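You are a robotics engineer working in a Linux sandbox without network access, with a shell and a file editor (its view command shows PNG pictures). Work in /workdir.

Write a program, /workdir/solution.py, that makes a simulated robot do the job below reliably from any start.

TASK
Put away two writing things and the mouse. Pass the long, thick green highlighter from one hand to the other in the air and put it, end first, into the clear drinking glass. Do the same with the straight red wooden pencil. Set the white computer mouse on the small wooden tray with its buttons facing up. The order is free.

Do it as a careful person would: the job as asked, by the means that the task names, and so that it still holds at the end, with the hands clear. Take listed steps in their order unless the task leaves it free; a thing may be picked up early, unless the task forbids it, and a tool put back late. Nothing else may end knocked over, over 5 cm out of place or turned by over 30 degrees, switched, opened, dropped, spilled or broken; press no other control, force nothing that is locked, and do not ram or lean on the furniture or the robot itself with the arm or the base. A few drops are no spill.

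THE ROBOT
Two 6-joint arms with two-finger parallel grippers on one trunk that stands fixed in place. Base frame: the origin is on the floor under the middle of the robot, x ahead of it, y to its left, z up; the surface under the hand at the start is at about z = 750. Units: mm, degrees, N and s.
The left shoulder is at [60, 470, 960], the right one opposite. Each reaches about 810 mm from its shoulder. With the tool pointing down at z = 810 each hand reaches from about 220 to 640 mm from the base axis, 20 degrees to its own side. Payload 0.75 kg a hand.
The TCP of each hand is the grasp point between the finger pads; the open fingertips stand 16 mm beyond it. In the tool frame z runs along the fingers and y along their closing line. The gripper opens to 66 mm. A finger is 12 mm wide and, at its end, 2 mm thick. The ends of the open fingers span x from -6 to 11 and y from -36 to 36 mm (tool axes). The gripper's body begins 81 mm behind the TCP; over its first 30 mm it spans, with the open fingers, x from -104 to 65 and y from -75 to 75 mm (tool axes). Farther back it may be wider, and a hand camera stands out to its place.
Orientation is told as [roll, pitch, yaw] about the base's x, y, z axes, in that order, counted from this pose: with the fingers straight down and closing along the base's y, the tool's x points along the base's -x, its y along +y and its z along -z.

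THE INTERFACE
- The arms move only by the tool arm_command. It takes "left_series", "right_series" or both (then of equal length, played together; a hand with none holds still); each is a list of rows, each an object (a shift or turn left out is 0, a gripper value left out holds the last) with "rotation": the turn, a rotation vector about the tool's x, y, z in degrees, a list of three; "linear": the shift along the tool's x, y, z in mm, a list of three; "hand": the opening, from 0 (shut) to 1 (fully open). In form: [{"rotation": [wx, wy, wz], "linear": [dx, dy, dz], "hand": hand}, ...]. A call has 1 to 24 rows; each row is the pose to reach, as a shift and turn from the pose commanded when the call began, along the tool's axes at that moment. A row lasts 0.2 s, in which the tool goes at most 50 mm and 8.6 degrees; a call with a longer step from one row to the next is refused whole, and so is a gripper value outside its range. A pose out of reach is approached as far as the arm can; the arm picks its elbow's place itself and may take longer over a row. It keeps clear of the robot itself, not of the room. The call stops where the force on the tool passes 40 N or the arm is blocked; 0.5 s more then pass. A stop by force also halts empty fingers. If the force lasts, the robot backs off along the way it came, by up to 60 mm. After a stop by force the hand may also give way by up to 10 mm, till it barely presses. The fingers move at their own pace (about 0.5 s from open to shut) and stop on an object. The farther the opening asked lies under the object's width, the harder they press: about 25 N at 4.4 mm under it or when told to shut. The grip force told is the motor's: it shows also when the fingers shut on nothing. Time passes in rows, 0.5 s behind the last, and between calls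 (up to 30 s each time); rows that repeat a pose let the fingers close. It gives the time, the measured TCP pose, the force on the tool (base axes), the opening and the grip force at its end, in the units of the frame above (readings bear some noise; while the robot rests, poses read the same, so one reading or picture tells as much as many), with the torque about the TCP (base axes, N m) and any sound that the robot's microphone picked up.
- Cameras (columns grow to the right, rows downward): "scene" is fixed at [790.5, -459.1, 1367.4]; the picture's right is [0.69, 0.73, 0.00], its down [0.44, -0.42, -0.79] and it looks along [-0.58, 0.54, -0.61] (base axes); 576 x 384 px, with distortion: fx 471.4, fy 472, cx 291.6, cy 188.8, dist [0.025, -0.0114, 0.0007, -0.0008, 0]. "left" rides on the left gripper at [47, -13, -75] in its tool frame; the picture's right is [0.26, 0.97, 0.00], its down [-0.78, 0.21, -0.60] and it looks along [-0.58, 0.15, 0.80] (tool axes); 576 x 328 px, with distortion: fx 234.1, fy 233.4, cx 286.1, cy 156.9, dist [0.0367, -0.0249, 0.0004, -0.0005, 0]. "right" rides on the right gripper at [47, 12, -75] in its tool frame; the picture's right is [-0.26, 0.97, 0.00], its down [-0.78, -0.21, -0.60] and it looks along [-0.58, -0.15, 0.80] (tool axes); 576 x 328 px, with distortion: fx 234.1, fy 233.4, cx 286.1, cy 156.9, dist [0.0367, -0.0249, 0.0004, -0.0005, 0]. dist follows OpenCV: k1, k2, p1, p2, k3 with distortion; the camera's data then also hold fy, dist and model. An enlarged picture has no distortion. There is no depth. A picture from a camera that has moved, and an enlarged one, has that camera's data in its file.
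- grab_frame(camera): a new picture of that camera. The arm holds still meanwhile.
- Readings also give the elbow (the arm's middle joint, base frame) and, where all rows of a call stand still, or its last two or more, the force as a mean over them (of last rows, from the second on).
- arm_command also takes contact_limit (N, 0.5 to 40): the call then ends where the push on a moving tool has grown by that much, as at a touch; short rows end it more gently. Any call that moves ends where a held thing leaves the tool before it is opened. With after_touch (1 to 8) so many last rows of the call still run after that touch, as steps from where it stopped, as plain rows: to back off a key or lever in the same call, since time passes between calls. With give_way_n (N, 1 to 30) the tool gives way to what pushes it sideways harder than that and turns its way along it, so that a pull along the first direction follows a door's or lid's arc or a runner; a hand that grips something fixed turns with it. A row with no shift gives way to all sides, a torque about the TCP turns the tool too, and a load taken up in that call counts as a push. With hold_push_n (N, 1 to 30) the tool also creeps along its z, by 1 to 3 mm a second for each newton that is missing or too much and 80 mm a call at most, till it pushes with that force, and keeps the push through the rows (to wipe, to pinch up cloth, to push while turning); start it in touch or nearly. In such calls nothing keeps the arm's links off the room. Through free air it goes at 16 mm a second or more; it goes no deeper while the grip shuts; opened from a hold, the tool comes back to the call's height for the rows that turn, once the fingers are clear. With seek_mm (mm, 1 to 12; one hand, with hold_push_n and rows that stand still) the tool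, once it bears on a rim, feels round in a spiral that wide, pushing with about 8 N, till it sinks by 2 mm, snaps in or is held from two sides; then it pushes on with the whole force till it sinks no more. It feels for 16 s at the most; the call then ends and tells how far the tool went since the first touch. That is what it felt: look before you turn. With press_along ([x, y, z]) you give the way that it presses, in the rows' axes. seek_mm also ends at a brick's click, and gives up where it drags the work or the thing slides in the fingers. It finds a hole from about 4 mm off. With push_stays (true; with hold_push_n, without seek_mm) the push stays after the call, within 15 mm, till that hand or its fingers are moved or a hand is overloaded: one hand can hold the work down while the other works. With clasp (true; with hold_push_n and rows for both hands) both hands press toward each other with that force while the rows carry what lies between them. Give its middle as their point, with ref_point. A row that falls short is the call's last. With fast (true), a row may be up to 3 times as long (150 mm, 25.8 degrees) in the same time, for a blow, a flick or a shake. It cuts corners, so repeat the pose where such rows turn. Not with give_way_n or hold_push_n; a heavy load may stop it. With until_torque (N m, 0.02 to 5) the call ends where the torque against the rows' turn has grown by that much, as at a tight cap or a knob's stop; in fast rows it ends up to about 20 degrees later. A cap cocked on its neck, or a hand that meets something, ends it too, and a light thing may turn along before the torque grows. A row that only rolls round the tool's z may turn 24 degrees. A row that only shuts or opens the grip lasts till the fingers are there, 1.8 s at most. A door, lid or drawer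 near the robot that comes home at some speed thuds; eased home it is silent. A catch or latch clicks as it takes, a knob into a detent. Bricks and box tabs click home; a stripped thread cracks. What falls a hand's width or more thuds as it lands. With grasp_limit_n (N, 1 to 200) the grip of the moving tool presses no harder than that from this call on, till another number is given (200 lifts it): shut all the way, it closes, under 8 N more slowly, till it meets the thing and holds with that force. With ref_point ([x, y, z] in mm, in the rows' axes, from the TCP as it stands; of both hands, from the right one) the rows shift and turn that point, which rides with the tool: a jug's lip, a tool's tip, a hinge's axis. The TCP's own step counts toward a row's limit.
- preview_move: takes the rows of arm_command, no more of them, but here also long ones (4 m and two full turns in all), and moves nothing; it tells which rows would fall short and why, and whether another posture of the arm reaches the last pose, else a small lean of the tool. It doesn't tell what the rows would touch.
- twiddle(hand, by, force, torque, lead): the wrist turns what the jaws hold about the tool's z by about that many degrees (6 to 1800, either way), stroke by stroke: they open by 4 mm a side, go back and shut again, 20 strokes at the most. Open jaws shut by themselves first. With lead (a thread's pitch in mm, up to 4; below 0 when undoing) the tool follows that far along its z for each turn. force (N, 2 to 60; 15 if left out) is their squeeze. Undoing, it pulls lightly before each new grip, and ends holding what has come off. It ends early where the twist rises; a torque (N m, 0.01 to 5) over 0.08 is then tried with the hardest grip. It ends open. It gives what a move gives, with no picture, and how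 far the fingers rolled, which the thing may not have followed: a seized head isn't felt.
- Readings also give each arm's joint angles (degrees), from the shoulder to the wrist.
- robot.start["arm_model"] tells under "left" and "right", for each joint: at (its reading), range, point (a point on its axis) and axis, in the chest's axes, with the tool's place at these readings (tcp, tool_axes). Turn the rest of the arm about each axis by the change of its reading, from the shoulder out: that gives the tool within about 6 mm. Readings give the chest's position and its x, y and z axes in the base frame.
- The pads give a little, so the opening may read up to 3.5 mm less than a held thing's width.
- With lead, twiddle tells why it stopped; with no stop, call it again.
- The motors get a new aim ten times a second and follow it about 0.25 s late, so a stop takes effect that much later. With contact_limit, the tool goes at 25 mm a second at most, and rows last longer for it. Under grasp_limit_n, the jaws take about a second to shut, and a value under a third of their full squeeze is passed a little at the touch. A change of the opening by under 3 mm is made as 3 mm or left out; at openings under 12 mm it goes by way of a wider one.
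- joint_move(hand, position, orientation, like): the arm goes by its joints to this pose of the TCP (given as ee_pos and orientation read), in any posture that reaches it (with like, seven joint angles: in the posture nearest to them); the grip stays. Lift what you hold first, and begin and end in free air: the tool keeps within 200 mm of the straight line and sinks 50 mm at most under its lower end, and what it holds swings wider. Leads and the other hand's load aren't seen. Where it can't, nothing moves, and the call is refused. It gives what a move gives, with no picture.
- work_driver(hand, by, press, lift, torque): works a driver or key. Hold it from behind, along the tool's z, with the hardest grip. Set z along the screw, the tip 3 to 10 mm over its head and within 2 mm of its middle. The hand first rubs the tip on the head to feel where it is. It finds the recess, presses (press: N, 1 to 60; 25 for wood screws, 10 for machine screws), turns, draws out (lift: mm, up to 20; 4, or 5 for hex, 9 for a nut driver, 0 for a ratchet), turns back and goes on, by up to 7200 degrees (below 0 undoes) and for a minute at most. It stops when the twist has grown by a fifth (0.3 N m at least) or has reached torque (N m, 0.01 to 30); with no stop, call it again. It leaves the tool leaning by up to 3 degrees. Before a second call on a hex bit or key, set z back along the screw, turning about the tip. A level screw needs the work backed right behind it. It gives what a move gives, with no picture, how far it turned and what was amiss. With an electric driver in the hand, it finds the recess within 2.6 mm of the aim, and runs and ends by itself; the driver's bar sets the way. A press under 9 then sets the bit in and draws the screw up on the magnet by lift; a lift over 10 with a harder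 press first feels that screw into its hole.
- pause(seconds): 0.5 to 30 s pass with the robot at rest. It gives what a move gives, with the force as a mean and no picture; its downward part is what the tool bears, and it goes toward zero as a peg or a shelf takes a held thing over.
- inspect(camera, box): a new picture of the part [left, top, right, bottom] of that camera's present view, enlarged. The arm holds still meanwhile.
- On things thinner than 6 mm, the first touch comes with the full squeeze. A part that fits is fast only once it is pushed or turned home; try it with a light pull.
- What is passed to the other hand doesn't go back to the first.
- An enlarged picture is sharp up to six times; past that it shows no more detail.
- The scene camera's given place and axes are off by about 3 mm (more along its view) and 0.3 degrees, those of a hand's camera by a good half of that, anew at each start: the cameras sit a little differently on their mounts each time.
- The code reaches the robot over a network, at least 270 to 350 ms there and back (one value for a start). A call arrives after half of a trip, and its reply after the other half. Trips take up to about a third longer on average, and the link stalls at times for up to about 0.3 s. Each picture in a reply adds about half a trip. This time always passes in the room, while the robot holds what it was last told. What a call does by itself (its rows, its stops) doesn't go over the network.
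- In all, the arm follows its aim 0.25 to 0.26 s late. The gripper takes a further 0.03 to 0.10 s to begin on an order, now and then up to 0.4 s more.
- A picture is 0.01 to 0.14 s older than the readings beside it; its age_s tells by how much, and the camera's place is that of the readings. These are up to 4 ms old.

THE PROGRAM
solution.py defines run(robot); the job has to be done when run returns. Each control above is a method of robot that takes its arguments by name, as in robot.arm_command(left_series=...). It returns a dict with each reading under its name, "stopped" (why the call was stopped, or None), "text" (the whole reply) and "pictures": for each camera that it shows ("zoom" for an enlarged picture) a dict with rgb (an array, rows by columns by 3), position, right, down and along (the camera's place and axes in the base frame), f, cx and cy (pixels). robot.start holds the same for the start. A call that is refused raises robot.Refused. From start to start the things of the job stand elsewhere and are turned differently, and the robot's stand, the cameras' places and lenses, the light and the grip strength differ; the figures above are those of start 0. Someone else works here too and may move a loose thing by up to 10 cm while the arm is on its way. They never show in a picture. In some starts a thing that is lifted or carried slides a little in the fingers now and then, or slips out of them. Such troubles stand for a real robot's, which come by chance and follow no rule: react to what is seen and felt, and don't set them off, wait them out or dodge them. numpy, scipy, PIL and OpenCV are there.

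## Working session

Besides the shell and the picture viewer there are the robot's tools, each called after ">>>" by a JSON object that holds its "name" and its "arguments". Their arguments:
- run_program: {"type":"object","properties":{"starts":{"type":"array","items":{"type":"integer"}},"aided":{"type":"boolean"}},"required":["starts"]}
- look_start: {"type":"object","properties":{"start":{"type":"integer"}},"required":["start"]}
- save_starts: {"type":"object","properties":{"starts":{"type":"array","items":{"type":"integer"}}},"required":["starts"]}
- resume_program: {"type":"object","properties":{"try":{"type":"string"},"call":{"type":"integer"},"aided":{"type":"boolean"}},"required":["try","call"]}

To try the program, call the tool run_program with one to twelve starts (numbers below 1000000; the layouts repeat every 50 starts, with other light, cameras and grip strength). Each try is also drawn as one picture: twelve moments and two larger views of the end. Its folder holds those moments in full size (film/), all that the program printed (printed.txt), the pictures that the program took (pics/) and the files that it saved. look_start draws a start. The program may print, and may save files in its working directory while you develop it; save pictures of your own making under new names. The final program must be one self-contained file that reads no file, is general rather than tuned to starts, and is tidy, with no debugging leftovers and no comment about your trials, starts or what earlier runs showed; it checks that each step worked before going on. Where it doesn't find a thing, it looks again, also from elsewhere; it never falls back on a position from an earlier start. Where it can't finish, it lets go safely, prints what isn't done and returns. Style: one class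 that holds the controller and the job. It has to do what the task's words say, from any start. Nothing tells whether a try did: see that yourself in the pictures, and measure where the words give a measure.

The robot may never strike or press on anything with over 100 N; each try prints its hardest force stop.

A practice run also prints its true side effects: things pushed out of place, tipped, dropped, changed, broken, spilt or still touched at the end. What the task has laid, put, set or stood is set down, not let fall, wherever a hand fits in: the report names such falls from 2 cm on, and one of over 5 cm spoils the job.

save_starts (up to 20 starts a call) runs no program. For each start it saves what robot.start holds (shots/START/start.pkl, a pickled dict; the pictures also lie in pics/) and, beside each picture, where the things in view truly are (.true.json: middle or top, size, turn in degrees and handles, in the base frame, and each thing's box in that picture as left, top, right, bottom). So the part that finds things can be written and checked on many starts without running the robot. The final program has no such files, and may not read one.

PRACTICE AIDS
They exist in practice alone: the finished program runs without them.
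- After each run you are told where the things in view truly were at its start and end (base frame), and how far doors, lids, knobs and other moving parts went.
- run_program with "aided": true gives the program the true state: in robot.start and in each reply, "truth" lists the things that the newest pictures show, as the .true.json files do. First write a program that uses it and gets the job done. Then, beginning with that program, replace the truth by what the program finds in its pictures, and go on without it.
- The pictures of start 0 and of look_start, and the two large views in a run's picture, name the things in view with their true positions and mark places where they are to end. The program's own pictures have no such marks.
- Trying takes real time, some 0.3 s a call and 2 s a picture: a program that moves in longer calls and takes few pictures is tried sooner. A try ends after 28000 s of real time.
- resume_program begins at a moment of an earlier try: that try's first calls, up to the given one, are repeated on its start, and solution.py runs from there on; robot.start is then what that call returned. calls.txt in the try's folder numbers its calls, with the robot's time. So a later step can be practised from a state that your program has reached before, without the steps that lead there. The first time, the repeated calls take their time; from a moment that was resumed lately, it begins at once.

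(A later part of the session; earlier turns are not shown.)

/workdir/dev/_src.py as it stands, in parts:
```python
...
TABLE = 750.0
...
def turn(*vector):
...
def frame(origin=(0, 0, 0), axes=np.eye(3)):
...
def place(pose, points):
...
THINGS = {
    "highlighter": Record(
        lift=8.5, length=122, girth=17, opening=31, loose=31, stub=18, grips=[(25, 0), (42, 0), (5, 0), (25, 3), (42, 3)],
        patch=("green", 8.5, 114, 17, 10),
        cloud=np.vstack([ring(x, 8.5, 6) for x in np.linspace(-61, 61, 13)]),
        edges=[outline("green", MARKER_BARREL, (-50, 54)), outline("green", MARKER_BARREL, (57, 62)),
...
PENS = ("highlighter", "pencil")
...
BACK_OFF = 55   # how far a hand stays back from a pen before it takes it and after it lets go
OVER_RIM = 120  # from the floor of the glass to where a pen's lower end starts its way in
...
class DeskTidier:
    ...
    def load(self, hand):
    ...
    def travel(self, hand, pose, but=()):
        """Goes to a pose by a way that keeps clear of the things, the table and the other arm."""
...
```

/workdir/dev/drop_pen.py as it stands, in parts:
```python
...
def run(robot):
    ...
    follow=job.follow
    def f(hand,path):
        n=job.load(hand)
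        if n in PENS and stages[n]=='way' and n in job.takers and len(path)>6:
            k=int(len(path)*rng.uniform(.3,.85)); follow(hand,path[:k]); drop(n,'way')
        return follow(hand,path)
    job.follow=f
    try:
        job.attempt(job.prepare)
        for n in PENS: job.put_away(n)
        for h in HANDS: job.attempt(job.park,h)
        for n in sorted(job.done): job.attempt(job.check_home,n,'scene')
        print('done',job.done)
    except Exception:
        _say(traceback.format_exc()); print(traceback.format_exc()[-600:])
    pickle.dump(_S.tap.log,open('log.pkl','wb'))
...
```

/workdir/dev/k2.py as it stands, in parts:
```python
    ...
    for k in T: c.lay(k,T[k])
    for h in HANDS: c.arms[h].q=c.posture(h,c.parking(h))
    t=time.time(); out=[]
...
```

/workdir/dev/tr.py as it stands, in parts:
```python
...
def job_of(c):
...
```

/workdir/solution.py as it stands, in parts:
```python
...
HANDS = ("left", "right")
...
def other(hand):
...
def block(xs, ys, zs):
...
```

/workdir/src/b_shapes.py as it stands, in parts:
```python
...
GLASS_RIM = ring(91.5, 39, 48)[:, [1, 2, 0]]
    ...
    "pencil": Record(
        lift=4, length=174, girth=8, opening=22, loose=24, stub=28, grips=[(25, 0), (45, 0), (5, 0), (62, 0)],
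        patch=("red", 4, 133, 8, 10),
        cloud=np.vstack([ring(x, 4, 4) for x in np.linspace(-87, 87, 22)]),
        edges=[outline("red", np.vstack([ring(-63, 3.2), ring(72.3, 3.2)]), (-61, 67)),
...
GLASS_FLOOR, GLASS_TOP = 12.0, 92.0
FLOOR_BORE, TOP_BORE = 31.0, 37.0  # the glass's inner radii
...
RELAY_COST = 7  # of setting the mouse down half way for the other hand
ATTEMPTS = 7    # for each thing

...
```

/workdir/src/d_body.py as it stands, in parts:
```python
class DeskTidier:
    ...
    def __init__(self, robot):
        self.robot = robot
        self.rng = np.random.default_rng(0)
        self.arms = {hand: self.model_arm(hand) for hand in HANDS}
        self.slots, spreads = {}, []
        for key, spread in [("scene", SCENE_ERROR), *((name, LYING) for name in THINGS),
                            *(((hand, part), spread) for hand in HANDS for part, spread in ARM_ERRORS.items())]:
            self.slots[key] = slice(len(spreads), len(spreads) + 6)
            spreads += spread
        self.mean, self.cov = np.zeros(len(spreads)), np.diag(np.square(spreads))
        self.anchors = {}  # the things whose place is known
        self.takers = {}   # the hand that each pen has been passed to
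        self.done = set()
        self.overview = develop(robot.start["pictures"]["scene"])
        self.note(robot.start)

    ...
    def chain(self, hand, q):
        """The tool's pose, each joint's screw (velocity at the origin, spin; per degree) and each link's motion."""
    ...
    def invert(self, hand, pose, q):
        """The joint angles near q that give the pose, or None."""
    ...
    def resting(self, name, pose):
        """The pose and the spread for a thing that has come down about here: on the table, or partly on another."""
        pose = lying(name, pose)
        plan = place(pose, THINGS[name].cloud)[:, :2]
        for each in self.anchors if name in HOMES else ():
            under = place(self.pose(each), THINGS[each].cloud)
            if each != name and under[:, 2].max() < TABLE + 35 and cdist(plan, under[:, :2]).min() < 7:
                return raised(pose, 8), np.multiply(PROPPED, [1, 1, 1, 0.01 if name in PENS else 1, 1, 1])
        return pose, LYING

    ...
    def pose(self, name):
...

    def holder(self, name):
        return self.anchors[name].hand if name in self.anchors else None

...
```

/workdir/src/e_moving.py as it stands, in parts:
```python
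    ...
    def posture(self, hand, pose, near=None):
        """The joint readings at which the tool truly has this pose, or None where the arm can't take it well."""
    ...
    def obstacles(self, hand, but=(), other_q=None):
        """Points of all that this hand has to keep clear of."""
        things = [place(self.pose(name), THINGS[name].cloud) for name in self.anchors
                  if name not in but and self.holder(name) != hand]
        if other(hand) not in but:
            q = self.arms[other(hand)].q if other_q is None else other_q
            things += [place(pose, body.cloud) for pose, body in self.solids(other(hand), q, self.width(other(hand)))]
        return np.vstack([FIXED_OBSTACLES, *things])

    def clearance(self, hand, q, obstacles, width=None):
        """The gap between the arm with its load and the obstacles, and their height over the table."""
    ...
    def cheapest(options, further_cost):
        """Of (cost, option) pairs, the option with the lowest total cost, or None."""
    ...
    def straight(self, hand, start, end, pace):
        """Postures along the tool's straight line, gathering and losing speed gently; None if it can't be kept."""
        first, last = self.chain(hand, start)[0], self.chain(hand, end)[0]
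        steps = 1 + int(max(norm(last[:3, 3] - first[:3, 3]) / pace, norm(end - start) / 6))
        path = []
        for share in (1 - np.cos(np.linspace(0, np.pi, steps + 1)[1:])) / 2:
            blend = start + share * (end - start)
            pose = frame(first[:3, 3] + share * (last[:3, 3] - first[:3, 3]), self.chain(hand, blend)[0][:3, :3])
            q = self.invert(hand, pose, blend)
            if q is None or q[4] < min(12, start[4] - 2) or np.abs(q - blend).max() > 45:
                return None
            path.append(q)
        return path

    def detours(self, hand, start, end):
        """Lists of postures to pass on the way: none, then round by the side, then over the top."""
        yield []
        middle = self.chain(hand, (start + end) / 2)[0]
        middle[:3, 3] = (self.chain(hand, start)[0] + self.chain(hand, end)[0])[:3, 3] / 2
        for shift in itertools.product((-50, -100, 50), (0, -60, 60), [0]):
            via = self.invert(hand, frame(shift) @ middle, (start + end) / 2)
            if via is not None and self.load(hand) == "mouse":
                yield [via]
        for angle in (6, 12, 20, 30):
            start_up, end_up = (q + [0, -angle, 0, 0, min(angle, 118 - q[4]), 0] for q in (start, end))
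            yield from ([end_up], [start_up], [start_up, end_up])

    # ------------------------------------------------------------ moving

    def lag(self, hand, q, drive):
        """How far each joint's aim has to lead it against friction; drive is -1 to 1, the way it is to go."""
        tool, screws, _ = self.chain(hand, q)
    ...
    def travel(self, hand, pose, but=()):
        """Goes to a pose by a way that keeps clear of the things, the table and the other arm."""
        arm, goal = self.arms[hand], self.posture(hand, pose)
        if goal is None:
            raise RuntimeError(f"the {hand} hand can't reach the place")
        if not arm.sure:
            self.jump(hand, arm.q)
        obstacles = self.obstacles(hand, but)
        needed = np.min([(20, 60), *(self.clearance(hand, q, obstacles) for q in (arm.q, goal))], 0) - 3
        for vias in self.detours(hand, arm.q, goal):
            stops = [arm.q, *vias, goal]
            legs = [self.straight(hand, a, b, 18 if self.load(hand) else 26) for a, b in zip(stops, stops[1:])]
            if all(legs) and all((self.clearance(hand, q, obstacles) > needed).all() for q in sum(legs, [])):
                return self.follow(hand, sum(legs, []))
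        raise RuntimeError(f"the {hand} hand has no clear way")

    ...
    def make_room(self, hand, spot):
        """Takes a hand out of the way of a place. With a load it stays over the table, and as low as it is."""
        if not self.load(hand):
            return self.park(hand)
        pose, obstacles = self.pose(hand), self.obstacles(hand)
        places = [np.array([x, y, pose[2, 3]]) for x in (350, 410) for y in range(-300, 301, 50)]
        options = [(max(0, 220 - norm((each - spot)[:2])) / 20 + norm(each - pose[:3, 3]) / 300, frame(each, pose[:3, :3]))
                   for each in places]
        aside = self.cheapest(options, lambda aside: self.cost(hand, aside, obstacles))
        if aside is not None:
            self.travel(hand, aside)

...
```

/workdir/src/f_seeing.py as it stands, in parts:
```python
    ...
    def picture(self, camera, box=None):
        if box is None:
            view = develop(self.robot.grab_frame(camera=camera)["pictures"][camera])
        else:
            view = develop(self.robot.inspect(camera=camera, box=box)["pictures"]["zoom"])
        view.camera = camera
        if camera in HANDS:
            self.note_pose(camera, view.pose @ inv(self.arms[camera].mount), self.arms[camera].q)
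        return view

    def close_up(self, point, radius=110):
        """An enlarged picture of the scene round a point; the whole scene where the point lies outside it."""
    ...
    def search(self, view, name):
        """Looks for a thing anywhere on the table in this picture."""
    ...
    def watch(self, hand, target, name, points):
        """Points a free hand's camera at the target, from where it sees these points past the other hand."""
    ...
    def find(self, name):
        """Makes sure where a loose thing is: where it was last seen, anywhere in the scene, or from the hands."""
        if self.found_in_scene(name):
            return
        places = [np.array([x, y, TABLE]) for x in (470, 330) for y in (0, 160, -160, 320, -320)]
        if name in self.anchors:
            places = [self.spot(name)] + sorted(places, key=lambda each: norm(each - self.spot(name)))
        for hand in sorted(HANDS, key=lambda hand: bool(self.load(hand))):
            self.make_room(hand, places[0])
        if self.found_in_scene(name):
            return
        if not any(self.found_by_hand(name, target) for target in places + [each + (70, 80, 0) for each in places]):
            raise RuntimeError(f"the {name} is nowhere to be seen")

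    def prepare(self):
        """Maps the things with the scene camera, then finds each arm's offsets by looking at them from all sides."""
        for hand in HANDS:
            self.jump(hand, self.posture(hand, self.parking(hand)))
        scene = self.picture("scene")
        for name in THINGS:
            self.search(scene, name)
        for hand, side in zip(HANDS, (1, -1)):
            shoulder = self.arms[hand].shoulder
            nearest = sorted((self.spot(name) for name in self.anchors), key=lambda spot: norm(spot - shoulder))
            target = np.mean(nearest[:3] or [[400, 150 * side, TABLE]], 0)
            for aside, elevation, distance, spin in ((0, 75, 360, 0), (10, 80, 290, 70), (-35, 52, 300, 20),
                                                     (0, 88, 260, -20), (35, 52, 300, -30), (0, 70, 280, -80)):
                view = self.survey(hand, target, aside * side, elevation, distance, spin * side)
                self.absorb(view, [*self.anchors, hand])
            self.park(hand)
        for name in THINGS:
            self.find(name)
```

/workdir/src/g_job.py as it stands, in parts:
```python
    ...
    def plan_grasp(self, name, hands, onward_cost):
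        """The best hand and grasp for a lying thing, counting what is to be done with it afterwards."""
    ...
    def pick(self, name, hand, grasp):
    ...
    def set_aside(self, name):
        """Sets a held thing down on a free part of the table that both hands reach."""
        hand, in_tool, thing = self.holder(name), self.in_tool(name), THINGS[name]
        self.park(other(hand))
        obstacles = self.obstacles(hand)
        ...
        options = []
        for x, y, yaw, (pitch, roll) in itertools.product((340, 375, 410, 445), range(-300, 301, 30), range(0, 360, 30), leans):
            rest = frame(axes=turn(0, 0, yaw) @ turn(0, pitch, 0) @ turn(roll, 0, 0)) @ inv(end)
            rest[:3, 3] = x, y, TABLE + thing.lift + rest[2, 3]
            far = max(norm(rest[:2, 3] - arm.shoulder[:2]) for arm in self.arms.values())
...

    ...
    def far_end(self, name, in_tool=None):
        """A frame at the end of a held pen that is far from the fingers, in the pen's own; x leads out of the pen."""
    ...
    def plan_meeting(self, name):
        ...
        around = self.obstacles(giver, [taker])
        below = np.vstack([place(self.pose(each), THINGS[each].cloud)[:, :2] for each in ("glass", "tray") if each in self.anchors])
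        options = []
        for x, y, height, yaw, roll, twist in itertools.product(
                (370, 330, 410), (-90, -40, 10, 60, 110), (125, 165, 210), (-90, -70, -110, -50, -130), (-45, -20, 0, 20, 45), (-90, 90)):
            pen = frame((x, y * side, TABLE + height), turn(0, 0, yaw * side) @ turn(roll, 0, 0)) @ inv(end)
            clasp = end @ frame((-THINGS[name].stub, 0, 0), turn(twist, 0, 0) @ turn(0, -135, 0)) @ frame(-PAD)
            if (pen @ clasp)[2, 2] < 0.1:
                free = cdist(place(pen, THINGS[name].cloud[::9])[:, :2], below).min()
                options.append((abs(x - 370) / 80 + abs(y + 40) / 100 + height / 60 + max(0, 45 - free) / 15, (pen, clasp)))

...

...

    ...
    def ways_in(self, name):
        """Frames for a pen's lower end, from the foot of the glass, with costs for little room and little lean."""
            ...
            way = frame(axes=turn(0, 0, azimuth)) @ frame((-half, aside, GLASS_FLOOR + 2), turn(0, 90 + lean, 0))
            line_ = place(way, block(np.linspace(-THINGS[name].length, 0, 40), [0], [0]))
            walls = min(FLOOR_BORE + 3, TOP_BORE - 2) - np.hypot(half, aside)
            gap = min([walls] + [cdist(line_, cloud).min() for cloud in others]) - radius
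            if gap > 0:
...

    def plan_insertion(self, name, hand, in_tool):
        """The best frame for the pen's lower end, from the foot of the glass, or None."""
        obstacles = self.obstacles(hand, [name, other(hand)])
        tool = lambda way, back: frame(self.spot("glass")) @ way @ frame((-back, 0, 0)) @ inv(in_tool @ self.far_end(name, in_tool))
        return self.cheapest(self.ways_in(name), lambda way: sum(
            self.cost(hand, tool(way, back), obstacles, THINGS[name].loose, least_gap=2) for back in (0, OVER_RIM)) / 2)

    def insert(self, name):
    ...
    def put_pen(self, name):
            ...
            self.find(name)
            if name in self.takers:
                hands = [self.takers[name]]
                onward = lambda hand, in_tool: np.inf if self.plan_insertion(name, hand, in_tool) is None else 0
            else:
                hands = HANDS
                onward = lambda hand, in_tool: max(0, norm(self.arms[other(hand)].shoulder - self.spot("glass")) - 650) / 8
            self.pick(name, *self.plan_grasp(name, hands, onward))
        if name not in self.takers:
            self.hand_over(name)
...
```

```bash
cd /workdir; cp -r src dev/src019; python3 - <<'E'
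def sub(p,old,new):
    p='src/'+p; s=open(p).read(); assert s.count(old)==1,(p,old,s.count(old)); open(p,'w').write(s.replace(old,new))
sub('d_body.py',"""        self.done = set()
""","""        self.done = set()
        self.inland = 400  # an x that lies well on the table: amid the things, once they are seen
""")
sub('f_seeing.py',"""            self.search(scene, name)
        for hand, side""","""            self.search(scene, name)
        self.inland = np.mean([self.spot(name)[0] for name in self.anchors] or self.inland)
        for hand, side""")
sub('f_seeing.py',"[[400, 150 * side, TABLE]]","[[self.inland, 150 * side, TABLE]]")
sub('f_seeing.py',"np.array([x, y, TABLE]) for x in (470, 330) for y","np.array([self.inland + x, y, TABLE]) for x in (70, -70) for y")
sub('e_moving.py',"np.array([x, y, pose[2, 3]]) for x in (350, 410) for y","np.array([self.inland + x, y, pose[2, 3]]) for x in (-50, 10) for y")
sub('e_moving.py',"""then round by the side, then over the top.""","""then round by the side, then over the top, ever wider.""")
sub('e_moving.py',"""            yield from ([end_up], [start_up], [start_up, end_up])
""","""            yield from ([end_up], [start_up], [start_up, end_up])
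        for wide in range(0, 120, 2):
            shifts = self.rng.uniform((-wide, -wide, 40), (wide, wide, 160), (2, 3))
            vias = [self.invert(hand, frame(shift) @ self.chain(hand, q)[0], q) for shift, q in zip(shifts, (start, end))]
            yield [via for via in vias if via is not None]
""")
sub('e_moving.py',"""            if q is None or q[4] < min(12, start[4] - 2) or np.abs(q - blend).max() > 45:
                return None
""","""            if q is None or q[4] < min(12, start[4] - 2) or np.abs(q - blend).max() > 45:
                return None
            if (q != q.clip(*self.arms[hand].limits)).any():
                return None
""")
sub('e_moving.py',"""        needed = np.min([(20, 60), *(self.clearance(hand, q, obstacles) for q in (arm.q, goal))], 0) - 3
        for vias in""","""        ends = [(self.chain(hand, q)[0][:3, 3], self.clearance(hand, q, obstacles)) for q in (arm.q, goal)]

        def clear(q):
            \"\"\"Only near an end of the way that is tight itself may the way be tight.\"\"\"
            spot = self.chain(hand, q)[0][:3, 3]
            needed = np.min([(20, 60), *(room + (norm(spot - end) / 15, 0) for end, room in ends)], 0) - 3
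            return (self.clearance(hand, q, obstacles) > needed).all()

        for vias in""")
sub('e_moving.py',"if all(legs) and all((self.clearance(hand, q, obstacles) > needed).all() for q in sum(legs, [])):","if all(legs) and all(map(clear, sum(legs, []))):")
sub('g_job.py',"""        for x, y, yaw, (pitch, roll) in itertools.product((340, 375, 410, 445), range(-300, 301, 30), range(0, 360, 30), leans):
""","""        for x, y, yaw, (pitch, roll) in itertools.product(
                self.inland + np.array([-75, -40, -5, 30]), range(-300, 301, 30), range(0, 360, 30), leans):
""")
sub('g_job.py',"""        below = np.vstack([place(self.pose(each), THINGS[each].cloud)[:, :2] for each in ("glass", "tray") if each in self.anchors])
        options = []
        for x, y, height, yaw, roll, twist in itertools.product(
                (370, 330, 410), (-90, -40, 10, 60, 110), (125, 165, 210), (-90, -70, -110, -50, -130), (-45, -20, 0, 20, 45), (-90, 90)):
            pen = frame((x, y * side, TABLE + height), turn(0, 0, yaw * side) @ turn(roll, 0, 0)) @ inv(end)
""","""        below = np.vstack([place(self.pose(each), THINGS[each].cloud)[:, :2] for each in self.anchors if each not in PENS])
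        options = []
        for x, y, height, yaw, roll, twist in itertools.product(
                (-90, -50, -10, 30), (-90, -40, 10, 60, 110), (125, 165, 210),
                (-90, -70, -110, -50, -130), (-45, -20, 0, 20, 45), (-90, 90)):
            pen = frame((self.inland + x, y * side, TABLE + height), turn(0, 0, yaw * side) @ turn(roll, 0, 0)) @ inv(end)
""")
sub('g_job.py',"abs(x - 370) / 80 + abs(y + 40) / 100","abs(x + 10) / 60 + abs(y + 40) / 100")
sub('g_job.py',"""        tool = lambda way, back: frame(self.spot("glass")) @ way @ frame((-back, 0, 0)) @ inv(in_tool @ self.far_end(name, in_tool))
        return self.cheapest(self.ways_in(name), lambda way: sum(
            self.cost(hand, tool(way, back), obstacles, THINGS[name].loose, least_gap=2) for back in (0, OVER_RIM)) / 2)
""","""        glass, from_end = frame(self.spot("glass")), inv(in_tool @ self.far_end(name, in_tool))

        def cost(way):
            over, inside = (glass @ way @ frame((-back, 0, 0)) @ from_end for back in (OVER_RIM, 0))
            if self.posture(hand, inside @ frame((0, 0, -BACK_OFF))) is None:
                return np.inf
            return sum(self.cost(hand, pose, obstacles, THINGS[name].loose, least_gap=2) for pose in (over, inside)) / 2

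        return self.cheapest(self.ways_in(name), cost)
""")
E
sed -i "s/    for h in HANDS: c.arms\[h\].q=c.posture(h,c.parking(h))/    c.inland=np.mean([T[k][0,3] for k in T])\n&/" dev/k2.py
(python3 dev/k2.py $(seq 0 14) > /tmp/k2a.txt &  python3 dev/k2.py $(seq 15 29) > /tmp/k2b.txt; wait); cat /tmp/k2a.txt /tmp/k2b.txt | sed 's/  */ /g; s/tilt.* | meet/meet/' | grep -v "^[0-9]* mouse" | cut -c1-170
```

```text
 high meet [395. -40. 875.] yaw -50 qg [ 42 44 69 45 80 -22] qt [ 38 32 100 86 47 3] 0.4s | ins az 180 lean 19 q [ 65 49 72 -78 57 112] gap [13. 11.] 1.1s
 penc meet [355. -40. 875.] yaw -90 qg [ 70 26 100 -57 52 17] qt [ 38 43 79 65 72 117] 0.6s | ins az 180 lean 19 q [ 42 46 55 37 61 -98] gap [ 8. 13.] 0.4s
 high meet [364. 10. 915.] yaw -90 qg [ 67 19 103 -55 52 11] qt [ 41 46 66 63 75 128] 0.9s | ins az 90 lean 19 q [ 44 30 88 25 46 -61] gap [14. 11.] 0.7s
 penc meet [364. 10. 915.] yaw -90 qg [ 66 15 109 -57 51 12] qt [ 42 47 63 63 75 130] 1.6s | ins az -90 lean 19 q [ 59 24 94 -45 55 120] gap [ 8. 13.] 0.5s
 high meet [395. -90. 875.] yaw -90 qg [ 68 41 74 -51 58 4] qt [ 30 43 79 62 79 114] 0.8s | ins az 119 lean 19 q [ 41 43 66 21 48 -64] gap [10. 12.] 0.7s
 penc meet [395. -40. 915.] yaw -90 qg [ 65 24 94 -53 53 6] qt [ 35 46 66 62 79 126] 1.1s | ins az -59 lean 19 q [ 25 49 64 69 64 -92] gap [ 8. 13.] 0.4s
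 high meet [455. -90. 875.] yaw -90 qg [ 63 46 65 -49 56 -4] qt [ 27 54 58 59 86 122] 0.4s | ins az -90 lean 19 q [ 24 55 60 74 59 -105] gap [13. 11.] 0.4s
 penc meet [455. -40. 875.] yaw -50 qg [ 37 48 59 44 87 -22] qt [35 40 87 79 50 11] 0.4s | ins az -90 lean 19 q [ 22 55 53 70 63 -98] gap [ 7. 13.] 0.3s
 high meet [353. -40. 875.] yaw -90 qg [ 71 30 94 -56 54 15] qt [ 37 42 81 65 73 116] 0.9s | ins az 150 lean 19 q [ 60 54 62 -67 79 114] gap [13. 11.] 0.6s
 penc meet [393. -40. 915.] yaw -50 qg [ 41 35 76 45 81 -21] qt [ 39 27 100 82 46 11] 1.8s | ins az -30 lean 19 q [ 39 31 79 -17 44 53] gap [ 8. 13.] 0.4s
 high meet [401. -40. 875.] yaw -50 qg [ 41 45 67 45 81 -21] qt [37 33 99 86 47 4] 0.7s | ins az 119 lean 19 q [ 39 42 68 23 48 -67] gap [10. 12.] 0.5s
 penc meet [401. -40. 875.] yaw -50 qg [ 41 39 76 45 79 -25] qt [39 33 99 86 46 4] 0.8s | ins az -59 lean 19 q [ 48 39 65 -29 65 92] gap [ 8. 13.] 0.3s
 high meet [431. -40. 875.] yaw -50 qg [ 39 50 56 44 86 -19] qt [35 37 92 81 49 8] 0.3s | ins az -90 lean 19 q [ 29 52 66 77 54 -107] gap [13. 11.] 0.4s
 penc meet [431. -40. 875.] yaw -50 qg [ 38 44 67 44 83 -23] qt [36 37 92 82 48 8] 0.5s | ins az -90 lean 19 q [ 54 48 53 -37 66 102] gap [ 7. 13.] 0.3s
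 high meet [443. -40. 875.] yaw -90 qg [ 61 36 83 -54 50 3] qt [ 32 57 51 60 84 127] 0.4s | ins az -90 lean 19 q [ 28 57 57 74 56 -102] gap [13. 11.] 0.3s
 penc meet [443. -40. 875.] yaw -50 qg [ 38 46 63 44 85 -22] qt [35 38 90 80 49 10] 0.3s | ins az -90 lean 19 q [ 26 56 51 69 60 -95] gap [ 7. 13.] 0.2s
 high meet [390. -90. 875.] yaw -90 qg [ 69 40 75 -51 58 5] qt [ 30 43 80 62 78 113] 0.4s | ins az 180 lean 19 q [ 64 49 73 -79 56 112] gap [13. 11.] 0.4s
 penc meet [390. -90. 875.] yaw -90 qg [ 68 36 83 -53 55 8] qt [ 31 44 79 62 78 114] 0.4s | ins az 180 lean 19 q [ 41 46 55 37 62 -99] gap [ 8. 13.] 0.4s
 high meet [472. 10. 875.] yaw -50 qg [ 33 51 55 42 91 -23] qt [37 47 72 74 50 21] 0.6s | ins az 59 lean 19 q [ 15 28 91 26 45 -60] gap [15. 11.] 0.9s
 penc meet [472. -40. 875.] yaw -50 qg [ 36 52 52 43 90 -20] qt [34 42 82 77 51 14] 0.4s | ins az -120 lean 19 q [ 30 23 96 -45 55 122] gap [ 8. 13.] 0.6s
 high meet [418. -40. 875.] yaw -90 qg [ 64 34 86 -55 51 7] qt [ 33 52 61 61 80 123] 0.8s | ins az 150 lean 19 q [ 52 53 65 -70 72 113] gap [13. 11.] 0.5s
 penc meet [418. -40. 875.] yaw -50 qg [ 39 42 71 45 81 -24] qt [37 35 95 84 47 6] 2.0s | ins az -30 lean 19 q [ 31 35 72 -11 45 41] gap [ 8. 13.] 0.5s
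 high meet [373. -40. 875.] yaw -90 qg [ 69 31 92 -55 53 12] qt [ 36 45 76 64 75 118] 0.3s | ins az 90 lean 19 q [ 22 29 90 29 55 -84] gap [14. 11.] 0.9s
 penc meet [373. -40. 875.] yaw -90 qg [ 68 27 99 -57 51 15] qt [ 37 46 74 64 74 119] 0.3s | ins az -90 lean 19 q [ 39 21 95 -33 64 118] gap [ 8. 13.] 0.6s
 high meet [381. -40. 875.] yaw -90 qg [ 68 32 91 -55 53 11] qt [ 35 46 74 63 76 118] 0.3s | ins az 0 lean 19 q [ 36 25 96 -24 40 52] gap [14. 11.] 0.8s
 penc meet [381. -40. 875.] yaw -90 qg [ 67 28 98 -57 51 14] qt [ 36 47 71 64 75 120] 0.3s | ins az 180 lean 19 q [ 21 23 96 44 60 -128] gap [ 8. 13.] 0.6s
 high meet [385. 10. 875.] yaw -50 qg [ 38 36 82 45 78 -29] qt [44 36 93 86 43 8] 0.7s | ins az 180 lean 19 q [ 65 48 75 -79 56 113] gap [13. 11.] 0.4s
 penc meet [385. 10. 875.] yaw -50 qg [ 37 32 90 45 76 -31] qt [45 36 93 87 42 8] 1.3s | ins az 180 lean 19 q [ 42 44 59 37 60 -99] gap [ 8. 13.] 0.4s
 high meet [409. 10. 875.] yaw -90 qg [ 62 27 100 -60 46 12] qt [ 38 58 50 62 79 130] 0.6s | ins az 0 lean 19 q [ 39 30 88 -23 44 53] gap [14. 11.] 0.7s
 penc meet [409. -40. 915.] yaw -90 qg [ 64 25 92 -53 53 4] qt [ 34 48 61 61 81 128] 0.8s | ins az 180 lean 19 q [ 24 26 91 44 60 -124] gap [ 8. 13.] 0.5s
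 high meet [385. -40. 915.] yaw -90 qg [ 67 28 88 -52 56 5] qt [ 35 43 71 62 78 123] 1.3s | ins az -30 lean 19 q [ 46 39 72 -21 44 62] gap [11. 12.] 0.5s
 penc meet [385. -40. 915.] yaw -90 qg [ 66 24 95 -53 54 7] qt [ 36 44 69 62 78 125] 1.4s | ins az 150 lean 19 q [ 37 38 66 30 66 -97] gap [ 8. 13.] 0.4s
 high meet [367. -40. 915.] yaw -90 qg [ 70 27 90 -52 57 7] qt [ 36 40 77 63 76 122] 1.2s | ins az 29 lean 19 q [ 45 33 82 -10 40 22] gap [14. 11.] 0.6s
 penc meet [367. -40. 915.] yaw -90 qg [ 69 23 97 -54 55 9] qt [ 37 41 74 63 76 123] 1.5s | ins az -150 lean 19 q [ 30 28 92 57 57 -130] gap [ 7. 13.] 0.7s
 high meet [382. 10. 875.] yaw -90 qg [ 65 25 103 -60 48 16] qt [ 40 52 61 63 75 126] 0.5s | ins az 0 lean 19 q [ 39 27 93 -24 42 55] gap [14. 11.] 0.9s
 penc meet [382. 10. 875.] yaw -90 qg [ 64 21 110 -62 46 18] qt [ 40 54 58 63 75 128] 0.4s | ins az 180 lean 19 q [ 24 24 95 44 59 -126] gap [ 8. 13.] 0.6s
 high meet [363. -40. 915.] yaw -90 qg [ 70 27 91 -52 57 8] qt [ 36 40 78 63 76 121] 1.2s | ins az 0 lean 19 q [ 48 24 99 -28 43 66] gap [14. 11.] 1.0s
 penc meet [363. -40. 915.] yaw -90 qg [ 69 22 97 -54 55 9] qt [ 37 41 75 63 76 123] 1.0s | ins az 180 lean 19 q [ 32 17 106 47 51 -124] gap [ 8. 13.] 0.6s
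 high meet [421. -40. 875.] yaw -90 qg [ 63 35 86 -55 51 6] qt [ 33 53 60 61 81 124] 0.2s | ins az 0 lean 19 q [ 32 32 84 -20 43 44] gap [14. 11.] 0.7s
 penc meet [421. -40. 875.] yaw -90 qg [ 62 30 93 -57 48 9] qt [ 34 54 57 61 81 125] 0.3s | ins az 180 lean 19 q [ 18 31 83 42 66 -126] gap [ 8. 13.] 0.6s
 high meet [380. -40. 915.] yaw -90 qg [ 68 28 89 -52 56 6] qt [ 35 42 73 62 78 123] 2.0s | ins az -59 lean 19 q [ 25 58 53 64 85 -112] gap [13. 11.] 0.9s
 penc meet [380. -40. 915.] yaw -90 qg [ 69 30 86 -50 68 4] qt [ 36 43 71 62 78 124] 1.1s | ins az 119 lean 19 q [ 44 31 79 20 46 -61] gap [ 8. 13.] 0.6s
 high meet [376. -40. 875.] yaw -90 qg [ 68 32 91 -55 53 12] qt [ 36 45 75 64 75 118] 0.3s | ins az 180 lean 19 q [ 65 50 72 -78 57 112] gap [13. 11.] 0.4s
 penc meet [376. -90. 875.] yaw -90 qg [ 70 35 85 -53 56 9] qt [ 32 41 83 63 76 113] 0.4s | ins az 180 lean 19 q [ 42 46 55 37 61 -98] gap [ 8. 13.] 0.5s
 high meet [443. -40. 875.] yaw -90 qg [ 61 36 83 -54 50 3] qt [ 32 58 51 60 84 127] 0.4s | ins az -90 lean 19 q [ 25 56 59 74 58 -104] gap [13. 11.] 0.4s
 penc meet [443. -40. 875.] yaw -50 qg [ 38 46 63 44 85 -22] qt [35 38 90 80 49 10] 0.5s | ins az -90 lean 19 q [ 23 55 53 70 62 -97] gap [ 7. 13.] 0.4s
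 high meet [423. -40. 875.] yaw -90 qg [ 63 35 86 -55 51 6] qt [ 33 53 59 61 81 124] 1.0s | ins az 150 lean 19 q [ 54 58 54 -68 76 108] gap [13. 11.] 0.6s
 penc meet [463. -40. 915.] yaw -50 qg [ 36 47 53 43 92 -17] qt [34 36 84 74 52 19] 1.0s | ins az -30 lean 19 q [ 26 35 76 26 36 -13] gap [ 7. 13.] 0.4s
 high meet [311. -40. 875.] yaw -90 qg [ 76 28 97 -55 57 19] qt [ 40 37 91 68 68 112] 0.7s | ins az -59 lean 19 q [ 27 55 60 65 82 -114] gap [13. 11.] 0.6s
 penc meet [311. -90. 875.] yaw -90 qg [ 76 26 100 -61 47 23] qt [ 36 33 98 67 70 107] 0.5s | ins az 119 lean 19 q [ 47 30 81 19 44 -58] gap [ 8. 13.] 0.3s
 high meet [394. -40. 915.] yaw -90 qg [ 66 29 87 -52 56 4] qt [ 35 44 69 62 79 124] 1.2s | ins az 59 lean 19 q [ 35 32 84 16 42 -35] gap [14. 11.] 0.7s
 penc meet [394. -40. 915.] yaw -90 qg [ 65 24 94 -53 53 6] qt [ 35 45 66 62 79 126] 1.1s | ins az -120 lean 19 q [ 49 34 77 -41 72 130] gap [ 8. 13.] 0.7s
 high meet [429. -40. 915.] yaw -90 qg [ 63 32 83 -51 54 -1] qt [ 33 51 56 60 84 129] 1.3s | ins az 150 lean 19 q [ 58 50 71 -68 76 117] gap [13. 11.] 0.6s
 penc meet [429. -40. 915.] yaw -50 qg [ 39 41 65 44 86 -19] qt [37 32 92 78 49 15] 1.2s | ins az -30 lean 19 q [ 37 28 84 -15 41 50] gap [ 8. 13.] 0.3s
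 high meet [378. 10. 875.] yaw -90 qg [ 66 25 104 -60 48 16] qt [ 40 52 62 64 75 126] 1.5s | ins az 150 lean 19 q [ 58 54 63 -67 77 114] gap [13. 11.] 0.6s
 penc meet [458. -40. 915.] yaw -50 qg [ 37 46 55 43 91 -17] qt [34 36 85 74 52 18] 1.8s | ins az -30 lean 19 q [ 37 32 78 -15 44 50] gap [ 8. 13.] 0.3s
 high meet [366. -40. 875.] yaw -90 qg [ 70 31 93 -56 53 13] qt [ 36 44 78 64 74 117] 0.3s | ins az -30 lean 19 q [ 35 27 93 -30 52 82] gap [14. 11.] 0.8s
 penc meet [366. -40. 875.] yaw -90 qg [ 69 27 99 -57 51 15] qt [ 37 45 76 64 74 118] 0.3s | ins az 150 lean 19 q [ 17 21 96 33 65 -121] gap [ 8. 13.] 0.6s
 high meet [398. -40. 875.] yaw -90 qg [ 66 33 89 -55 52 9] qt [ 34 49 68 62 78 120] 0.4s | ins az 180 lean 19 q [ 63 52 67 -77 55 108] gap [13. 11.] 0.4s
 penc meet [438. -40. 875.] yaw -50 qg [ 38 45 65 44 84 -23] qt [36 37 91 81 49 9] 0.3s | ins az 180 lean 19 q [ 37 45 57 38 63 -103] gap [ 7. 13.] 0.3s
```

```bash
cd /workdir; (for s in 7 8 9 10; do python3 dev/snap.py runs/017_start$s; done; python3 dev/snap.py runs/019_start18; python3 dev/snap.py runs/019_start3) 2>&1 | grep runs/ & (for s in 11 12 15 16; do python3 dev/snap.py runs/017_start$s; done; python3 dev/snap.py runs/019_start28; python3 dev/snap.py runs/018_start25 ) 2>&1 | grep runs/; wait
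```

```text
/workdir/runs/017_start11 33 227 228 []
/workdir/runs/017_start12 33 215 216 []
/workdir/runs/017_start15 33 216 217 []
/workdir/runs/017_start16 32 220 221 []
/workdir/runs/019_start28 43 252 253 []
/workdir/runs/018_start25 26 138 139 [90]
/workdir/runs/017_start7 33 227 228 []
/workdir/runs/017_start8 18 86 223 [84]
/workdir/runs/017_start9 35 237 238 []
/workdir/runs/017_start10 38 260 261 [66]
/workdir/runs/019_start18 35 213 214 []
/workdir/runs/019_start3 41 284 285 [64, 219]
```

```bash
cd /workdir; cat > dev/tr2.py <<'E'
from tr import *
import glob
for f in sorted(glob.glob('/workdir/cases/*_travel.pkl'))[int(sys.argv[1])::2]:
    out=[]
    for c in pickle.load(open(f,'rb')):
        j=job_of(c); j.inland=400; n=[0]; det=j.detours
        def d(*a):
            for v in det(*a): n[0]+=1; yield v
        j.detours=d; j.follow=lambda h,p:None; j.jump=lambda h,q:None; t=time.time()
        try: j.travel(c['hand'],c['pose']); r=n[0]
        except RuntimeError as e: r='FAIL'
        if r!=1: out.append(f"{c['n']}{(j.load(c['hand']) or '-')[0]}:{r}"+('' if time.time()-t<3 else '(%.0fs)'%(time.time()-t)))
    print(f.split('/')[-1][:-11],' '.join(out))
E
python3 dev/tr2.py 0 & python3 dev/tr2.py 1; wait
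```

```text
017_start11 201p:2
017_start15 192p:2
017_start7 124h:8 199p:2
017_start9 
019_start18 163-:2 181p:2
019_start28 211-:2 225p:2
019_start4 90h:8 182p:16 183p:15 184p:15 185p:15 186p:15 187p:15
017_start10 164h:8 234p:2
017_start12 
017_start16 
017_start8 
018_start25 63m:2 126m:11
019_start26 88h:8 155p:2 168-:16 185p:22 186p:22 187p:22 188p:22 189p:22 190p:22 190p:8
019_start3 258p:4
```

```bash
cd /workdir; awk 'length>120{print FILENAME":"FNR": "$0}' src/*.py
```

```text
src/b_shapes.py:49:         lift=8.5, length=122, girth=17, opening=31, loose=31, stub=18, grips=[(25, 0), (42, 0), (5, 0), (25, 3), (42, 3)],
src/b_shapes.py:71:         lift=0, patch=("thread", 91.5, 78, 78, 2), cloud=np.vstack([ring(z, 40)[:, [1, 2, 0]] for z in (30, 50, 70, 92)]),
src/e_moving.py:27:         return np.clip([(50 - q[2]) / 15, (40 - q[4]) / 12, (abs(q[5]) - 130) / 15, (abs(q[3]) - 70) / 25], 0, None).sum()
src/e_moving.py:98:             vias = [self.invert(hand, frame(shift) @ self.chain(hand, q)[0], q) for shift, q in zip(shifts, (start, end))]
src/e_moving.py:253:         options = [(max(0, 220 - norm((each - spot)[:2])) / 20 + norm(each - pose[:3, 3]) / 300, frame(each, pose[:3, :3]))
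src/f_seeing.py:21:         return self.close_up(self.spot(name) + [0, 0, 50 * (name == "glass")]) if camera == "scene" else self.picture(camera)
src/g_job.py:156:         below = np.vstack([place(self.pose(each), THINGS[each].cloud)[:, :2] for each in self.anchors if each not in PENS])
src/g_job.py:161:             pen = frame((self.inland + x, y * side, TABLE + height), turn(0, 0, yaw * side) @ turn(roll, 0, 0)) @ inv(end)
src/g_job.py:165:                 options.append((abs(x + 10) / 60 + abs(y + 40) / 100 + height / 60 + max(0, 45 - free) / 15, (pen, clasp)))
src/g_job.py:206:         others = [place(self.pose(pen), THINGS[pen].cloud) - glass for pen in PENS if pen in self.done and pen in self.anchors]
src/g_job.py:240:         self.watch(other(hand), self.spot("glass") + (0, 0, 65), name, np.vstack([place(self.pose("glass"), GLASS_RIM), *points]))
src/g_job.py:258:                 onward = lambda hand, in_tool: max(0, norm(self.arms[other(hand)].shoulder - self.spot("glass")) - 650) / 8
src/g_job.py:272:         middle = frame((radius + 2 - FLOOR_BORE, 0, GLASS_FLOOR + radius / 2), turn(0, lean - 90, 0)) @ frame((THINGS[name].length / 2, 0, 0))
src/g_job.py:280:         low, high = sorted(place(pose, block(np.array([-1, 1]) * THINGS[name].length / 2, [0], [0])), key=lambda end: end[2])
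```

```bash
cd /workdir; cat > dev/sub.py <<'E'
def sub(p,old,new):
    p='/workdir/src/'+p; s=open(p).read(); assert s.count(old)==1,(p,old,s.count(old)); open(p,'w').write(s.replace(old,new))
E
python3 - <<'E'
import sys; sys.path.insert(0,'dev')
from sub import sub
sub('b_shapes.py',"""stub=18, grips=[(25, 0), (42, 0), (5, 0), (25, 3), (42, 3)],
        patch=("green", 8.5, 114, 17, 10),
""","""stub=18,
        grips=[(25, 0), (42, 0), (5, 0), (25, 3), (42, 3)], patch=("green", 8.5, 114, 17, 10),
""")
sub('b_shapes.py',"""stub=28, grips=[(25, 0), (45, 0), (5, 0), (62, 0)],
        patch=("red", 4, 133, 8, 10),
""","""stub=28,
        grips=[(25, 0), (45, 0), (5, 0), (62, 0)], patch=("red", 4, 133, 8, 10),
""")
sub('b_shapes.py',"""78, 78, 2), cloud=np""","""78, 78, 2),
        cloud=np""")
sub('e_moving.py',"""        return np.clip([(50 - q[2]) / 15, (40 - q[4]) / 12, (abs(q[5]) - 130) / 15, (abs(q[3]) - 70) / 25], 0, None).sum()
""","""        excess = [(50 - q[2]) / 15, (40 - q[4]) / 12, (abs(q[5]) - 130) / 15, (abs(q[3]) - 70) / 25]
        return np.clip(excess, 0, None).sum()
""")
sub('e_moving.py',"""            shifts = self.rng.uniform((-wide, -wide, 40), (wide, wide, 160), (2, 3))
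            vias = [self.invert(hand, frame(shift) @ self.chain(hand, q)[0], q) for shift, q in zip(shifts, (start, end))]
            yield [via for via in vias if via is not None]
""","""            shifts = map(frame, self.rng.uniform((-wide, -wide, 40), (wide, wide, 160), (2, 3)))
            vias = [self.invert(hand, shift @ self.chain(hand, q)[0], q) for shift, q in zip(shifts, (start, end))]
            yield [via for via in vias if via is not None]
""")
sub('e_moving.py',"""norm(each - pose[:3, 3]) / 300, frame(each, pose[:3, :3]))
                   for each in places]""","""norm(each - pose[:3, 3]) / 300,
                    frame(each, pose[:3, :3])) for each in places]""")
sub('f_seeing.py',"""        return self.close_up(self.spot(name) + [0, 0, 50 * (name == "glass")]) if camera == "scene" else self.picture(camera)
""","""        if camera in HANDS:
            return self.picture(camera)
        return self.close_up(self.spot(name) + [0, 0, 50 * (name == "glass")])
""")
sub('d_body.py',"""    def holder(self, name):
""","""    def cloud(self, name):
        return place(self.pose(name), THINGS[name].cloud)

    def holder(self, name):
""")
sub('d_body.py',"under = place(self.pose(each), THINGS[each].cloud)","under = self.cloud(each)")
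sub('e_moving.py',"""        things = [place(self.pose(name), THINGS[name].cloud) for name in self.anchors
                  if name not in but and self.holder(name) != hand]
""","""        things = [self.cloud(name) for name in self.anchors if name not in but and self.holder(name) != hand]
""")
sub('g_job.py',"np.vstack([place(self.pose(each), THINGS[each].cloud)[:, :2] for each in self.anchors if each not in PENS])","np.vstack([self.cloud(each)[:, :2] for each in self.anchors if each not in PENS])")
sub('g_job.py',"""            pen = frame((self.inland + x, y * side, TABLE + height), turn(0, 0, yaw * side) @ turn(roll, 0, 0)) @ inv(end)
""","""            axes = turn(0, 0, yaw * side) @ turn(roll, 0, 0)
            pen = frame((self.inland + x, y * side, TABLE + height), axes) @ inv(end)
""")
sub('g_job.py',"""                options.append((abs(x + 10) / 60 + abs(y + 40) / 100 + height / 60 + max(0, 45 - free) / 15, (pen, clasp)))
""","""                risk = abs(x + 10) / 60 + abs(y + 40) / 100 + height / 60 + max(0, 45 - free) / 15
                options.append((risk, (pen, clasp)))
""")
sub('g_job.py',"[place(self.pose(pen), THINGS[pen].cloud) - glass for pen","[self.cloud(pen) - glass for pen")
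sub('g_job.py',"""            line_ = place(way,""","""            shaft = place(way,""")
sub('g_job.py',"cdist(line_, cloud)","cdist(shaft, cloud)")
sub('g_job.py',"""        self.watch(other(hand), self.spot("glass") + (0, 0, 65), name, np.vstack([place(self.pose("glass"), GLASS_RIM), *points]))
""","""        points.append(place(self.pose("glass"), GLASS_RIM))
        self.watch(other(hand), self.spot("glass") + (0, 0, 65), name, np.vstack(points))
""")
sub('g_job.py',"""            if name in self.takers:
                hands = [self.takers[name]]
                onward = lambda hand, in_tool: np.inf if self.plan_insertion(name, hand, in_tool) is None else 0
            else:
                hands = HANDS
                onward = lambda hand, in_tool: max(0, norm(self.arms[other(hand)].shoulder - self.spot("glass")) - 650) / 8
            self.pick(name, *self.plan_grasp(name, hands, onward))
""","""
            def onward(hand, in_tool):
                if name in self.takers:
                    return np.inf if self.plan_insertion(name, hand, in_tool) is None else 0
                return max(0, norm(self.arms[other(hand)].shoulder - self.spot("glass")) - 650) / 8

            self.pick(name, *self.plan_grasp(name, [self.takers[name]] if name in self.takers else HANDS, onward))
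""")
sub('g_job.py',"""        middle = frame((radius + 2 - FLOOR_BORE, 0, GLASS_FLOOR + radius / 2), turn(0, lean - 90, 0)) @ frame((THINGS[name].length / 2, 0, 0))
""","""        foot = frame((radius + 2 - FLOOR_BORE, 0, GLASS_FLOOR + radius / 2), turn(0, lean - 90, 0))
        middle = foot @ frame((THINGS[name].length / 2, 0, 0))
""")
sub('g_job.py',"""        low, high = sorted(place(pose, block(np.array([-1, 1]) * THINGS[name].length / 2, [0], [0])), key=lambda end: end[2])
""","""        rise = np.sign(pose[2, 0]) * pose[:3, 0] * THINGS[name].length / 2
        low, high = pose[:3, 3] - rise, pose[:3, 3] + rise
""")
E
awk 'length>120{print FILENAME":"FNR": "$0}' src/*.py
sed -i 's/^        job.attempt(job.prepare)$/        job.work()/; /for n in PENS: job.put_away/d; /for h in HANDS: job.attempt(job.park,h)/d; /for n in sorted(job.done)/d; /print(.done.,job.done)/d' dev/drop_pen.py; tail -8 dev/drop_pen.py
sed -i "s/^SEED=0; STAGES.*/SEED=1; STAGES=['meet','near','passed','way','way','over']/" dev/drop_pen.py
./build.sh; cat dev/drop_pen.py >> solution.py; sed -i 's/^ATTEMPTS = 7/ATTEMPTS = 4/' solution.py; python3 -m py_compile solution.py
```

```text
        return follow(hand,path)
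    job.follow=f
    try:
        job.work()
    except Exception:
        _say(traceback.format_exc()); print(traceback.format_exc()[-600:])
    pickle.dump(_S.tap.log,open('log.pkl','wb'))
SEED=0; STAGES=['meet','near','passed','way','way','over']
```

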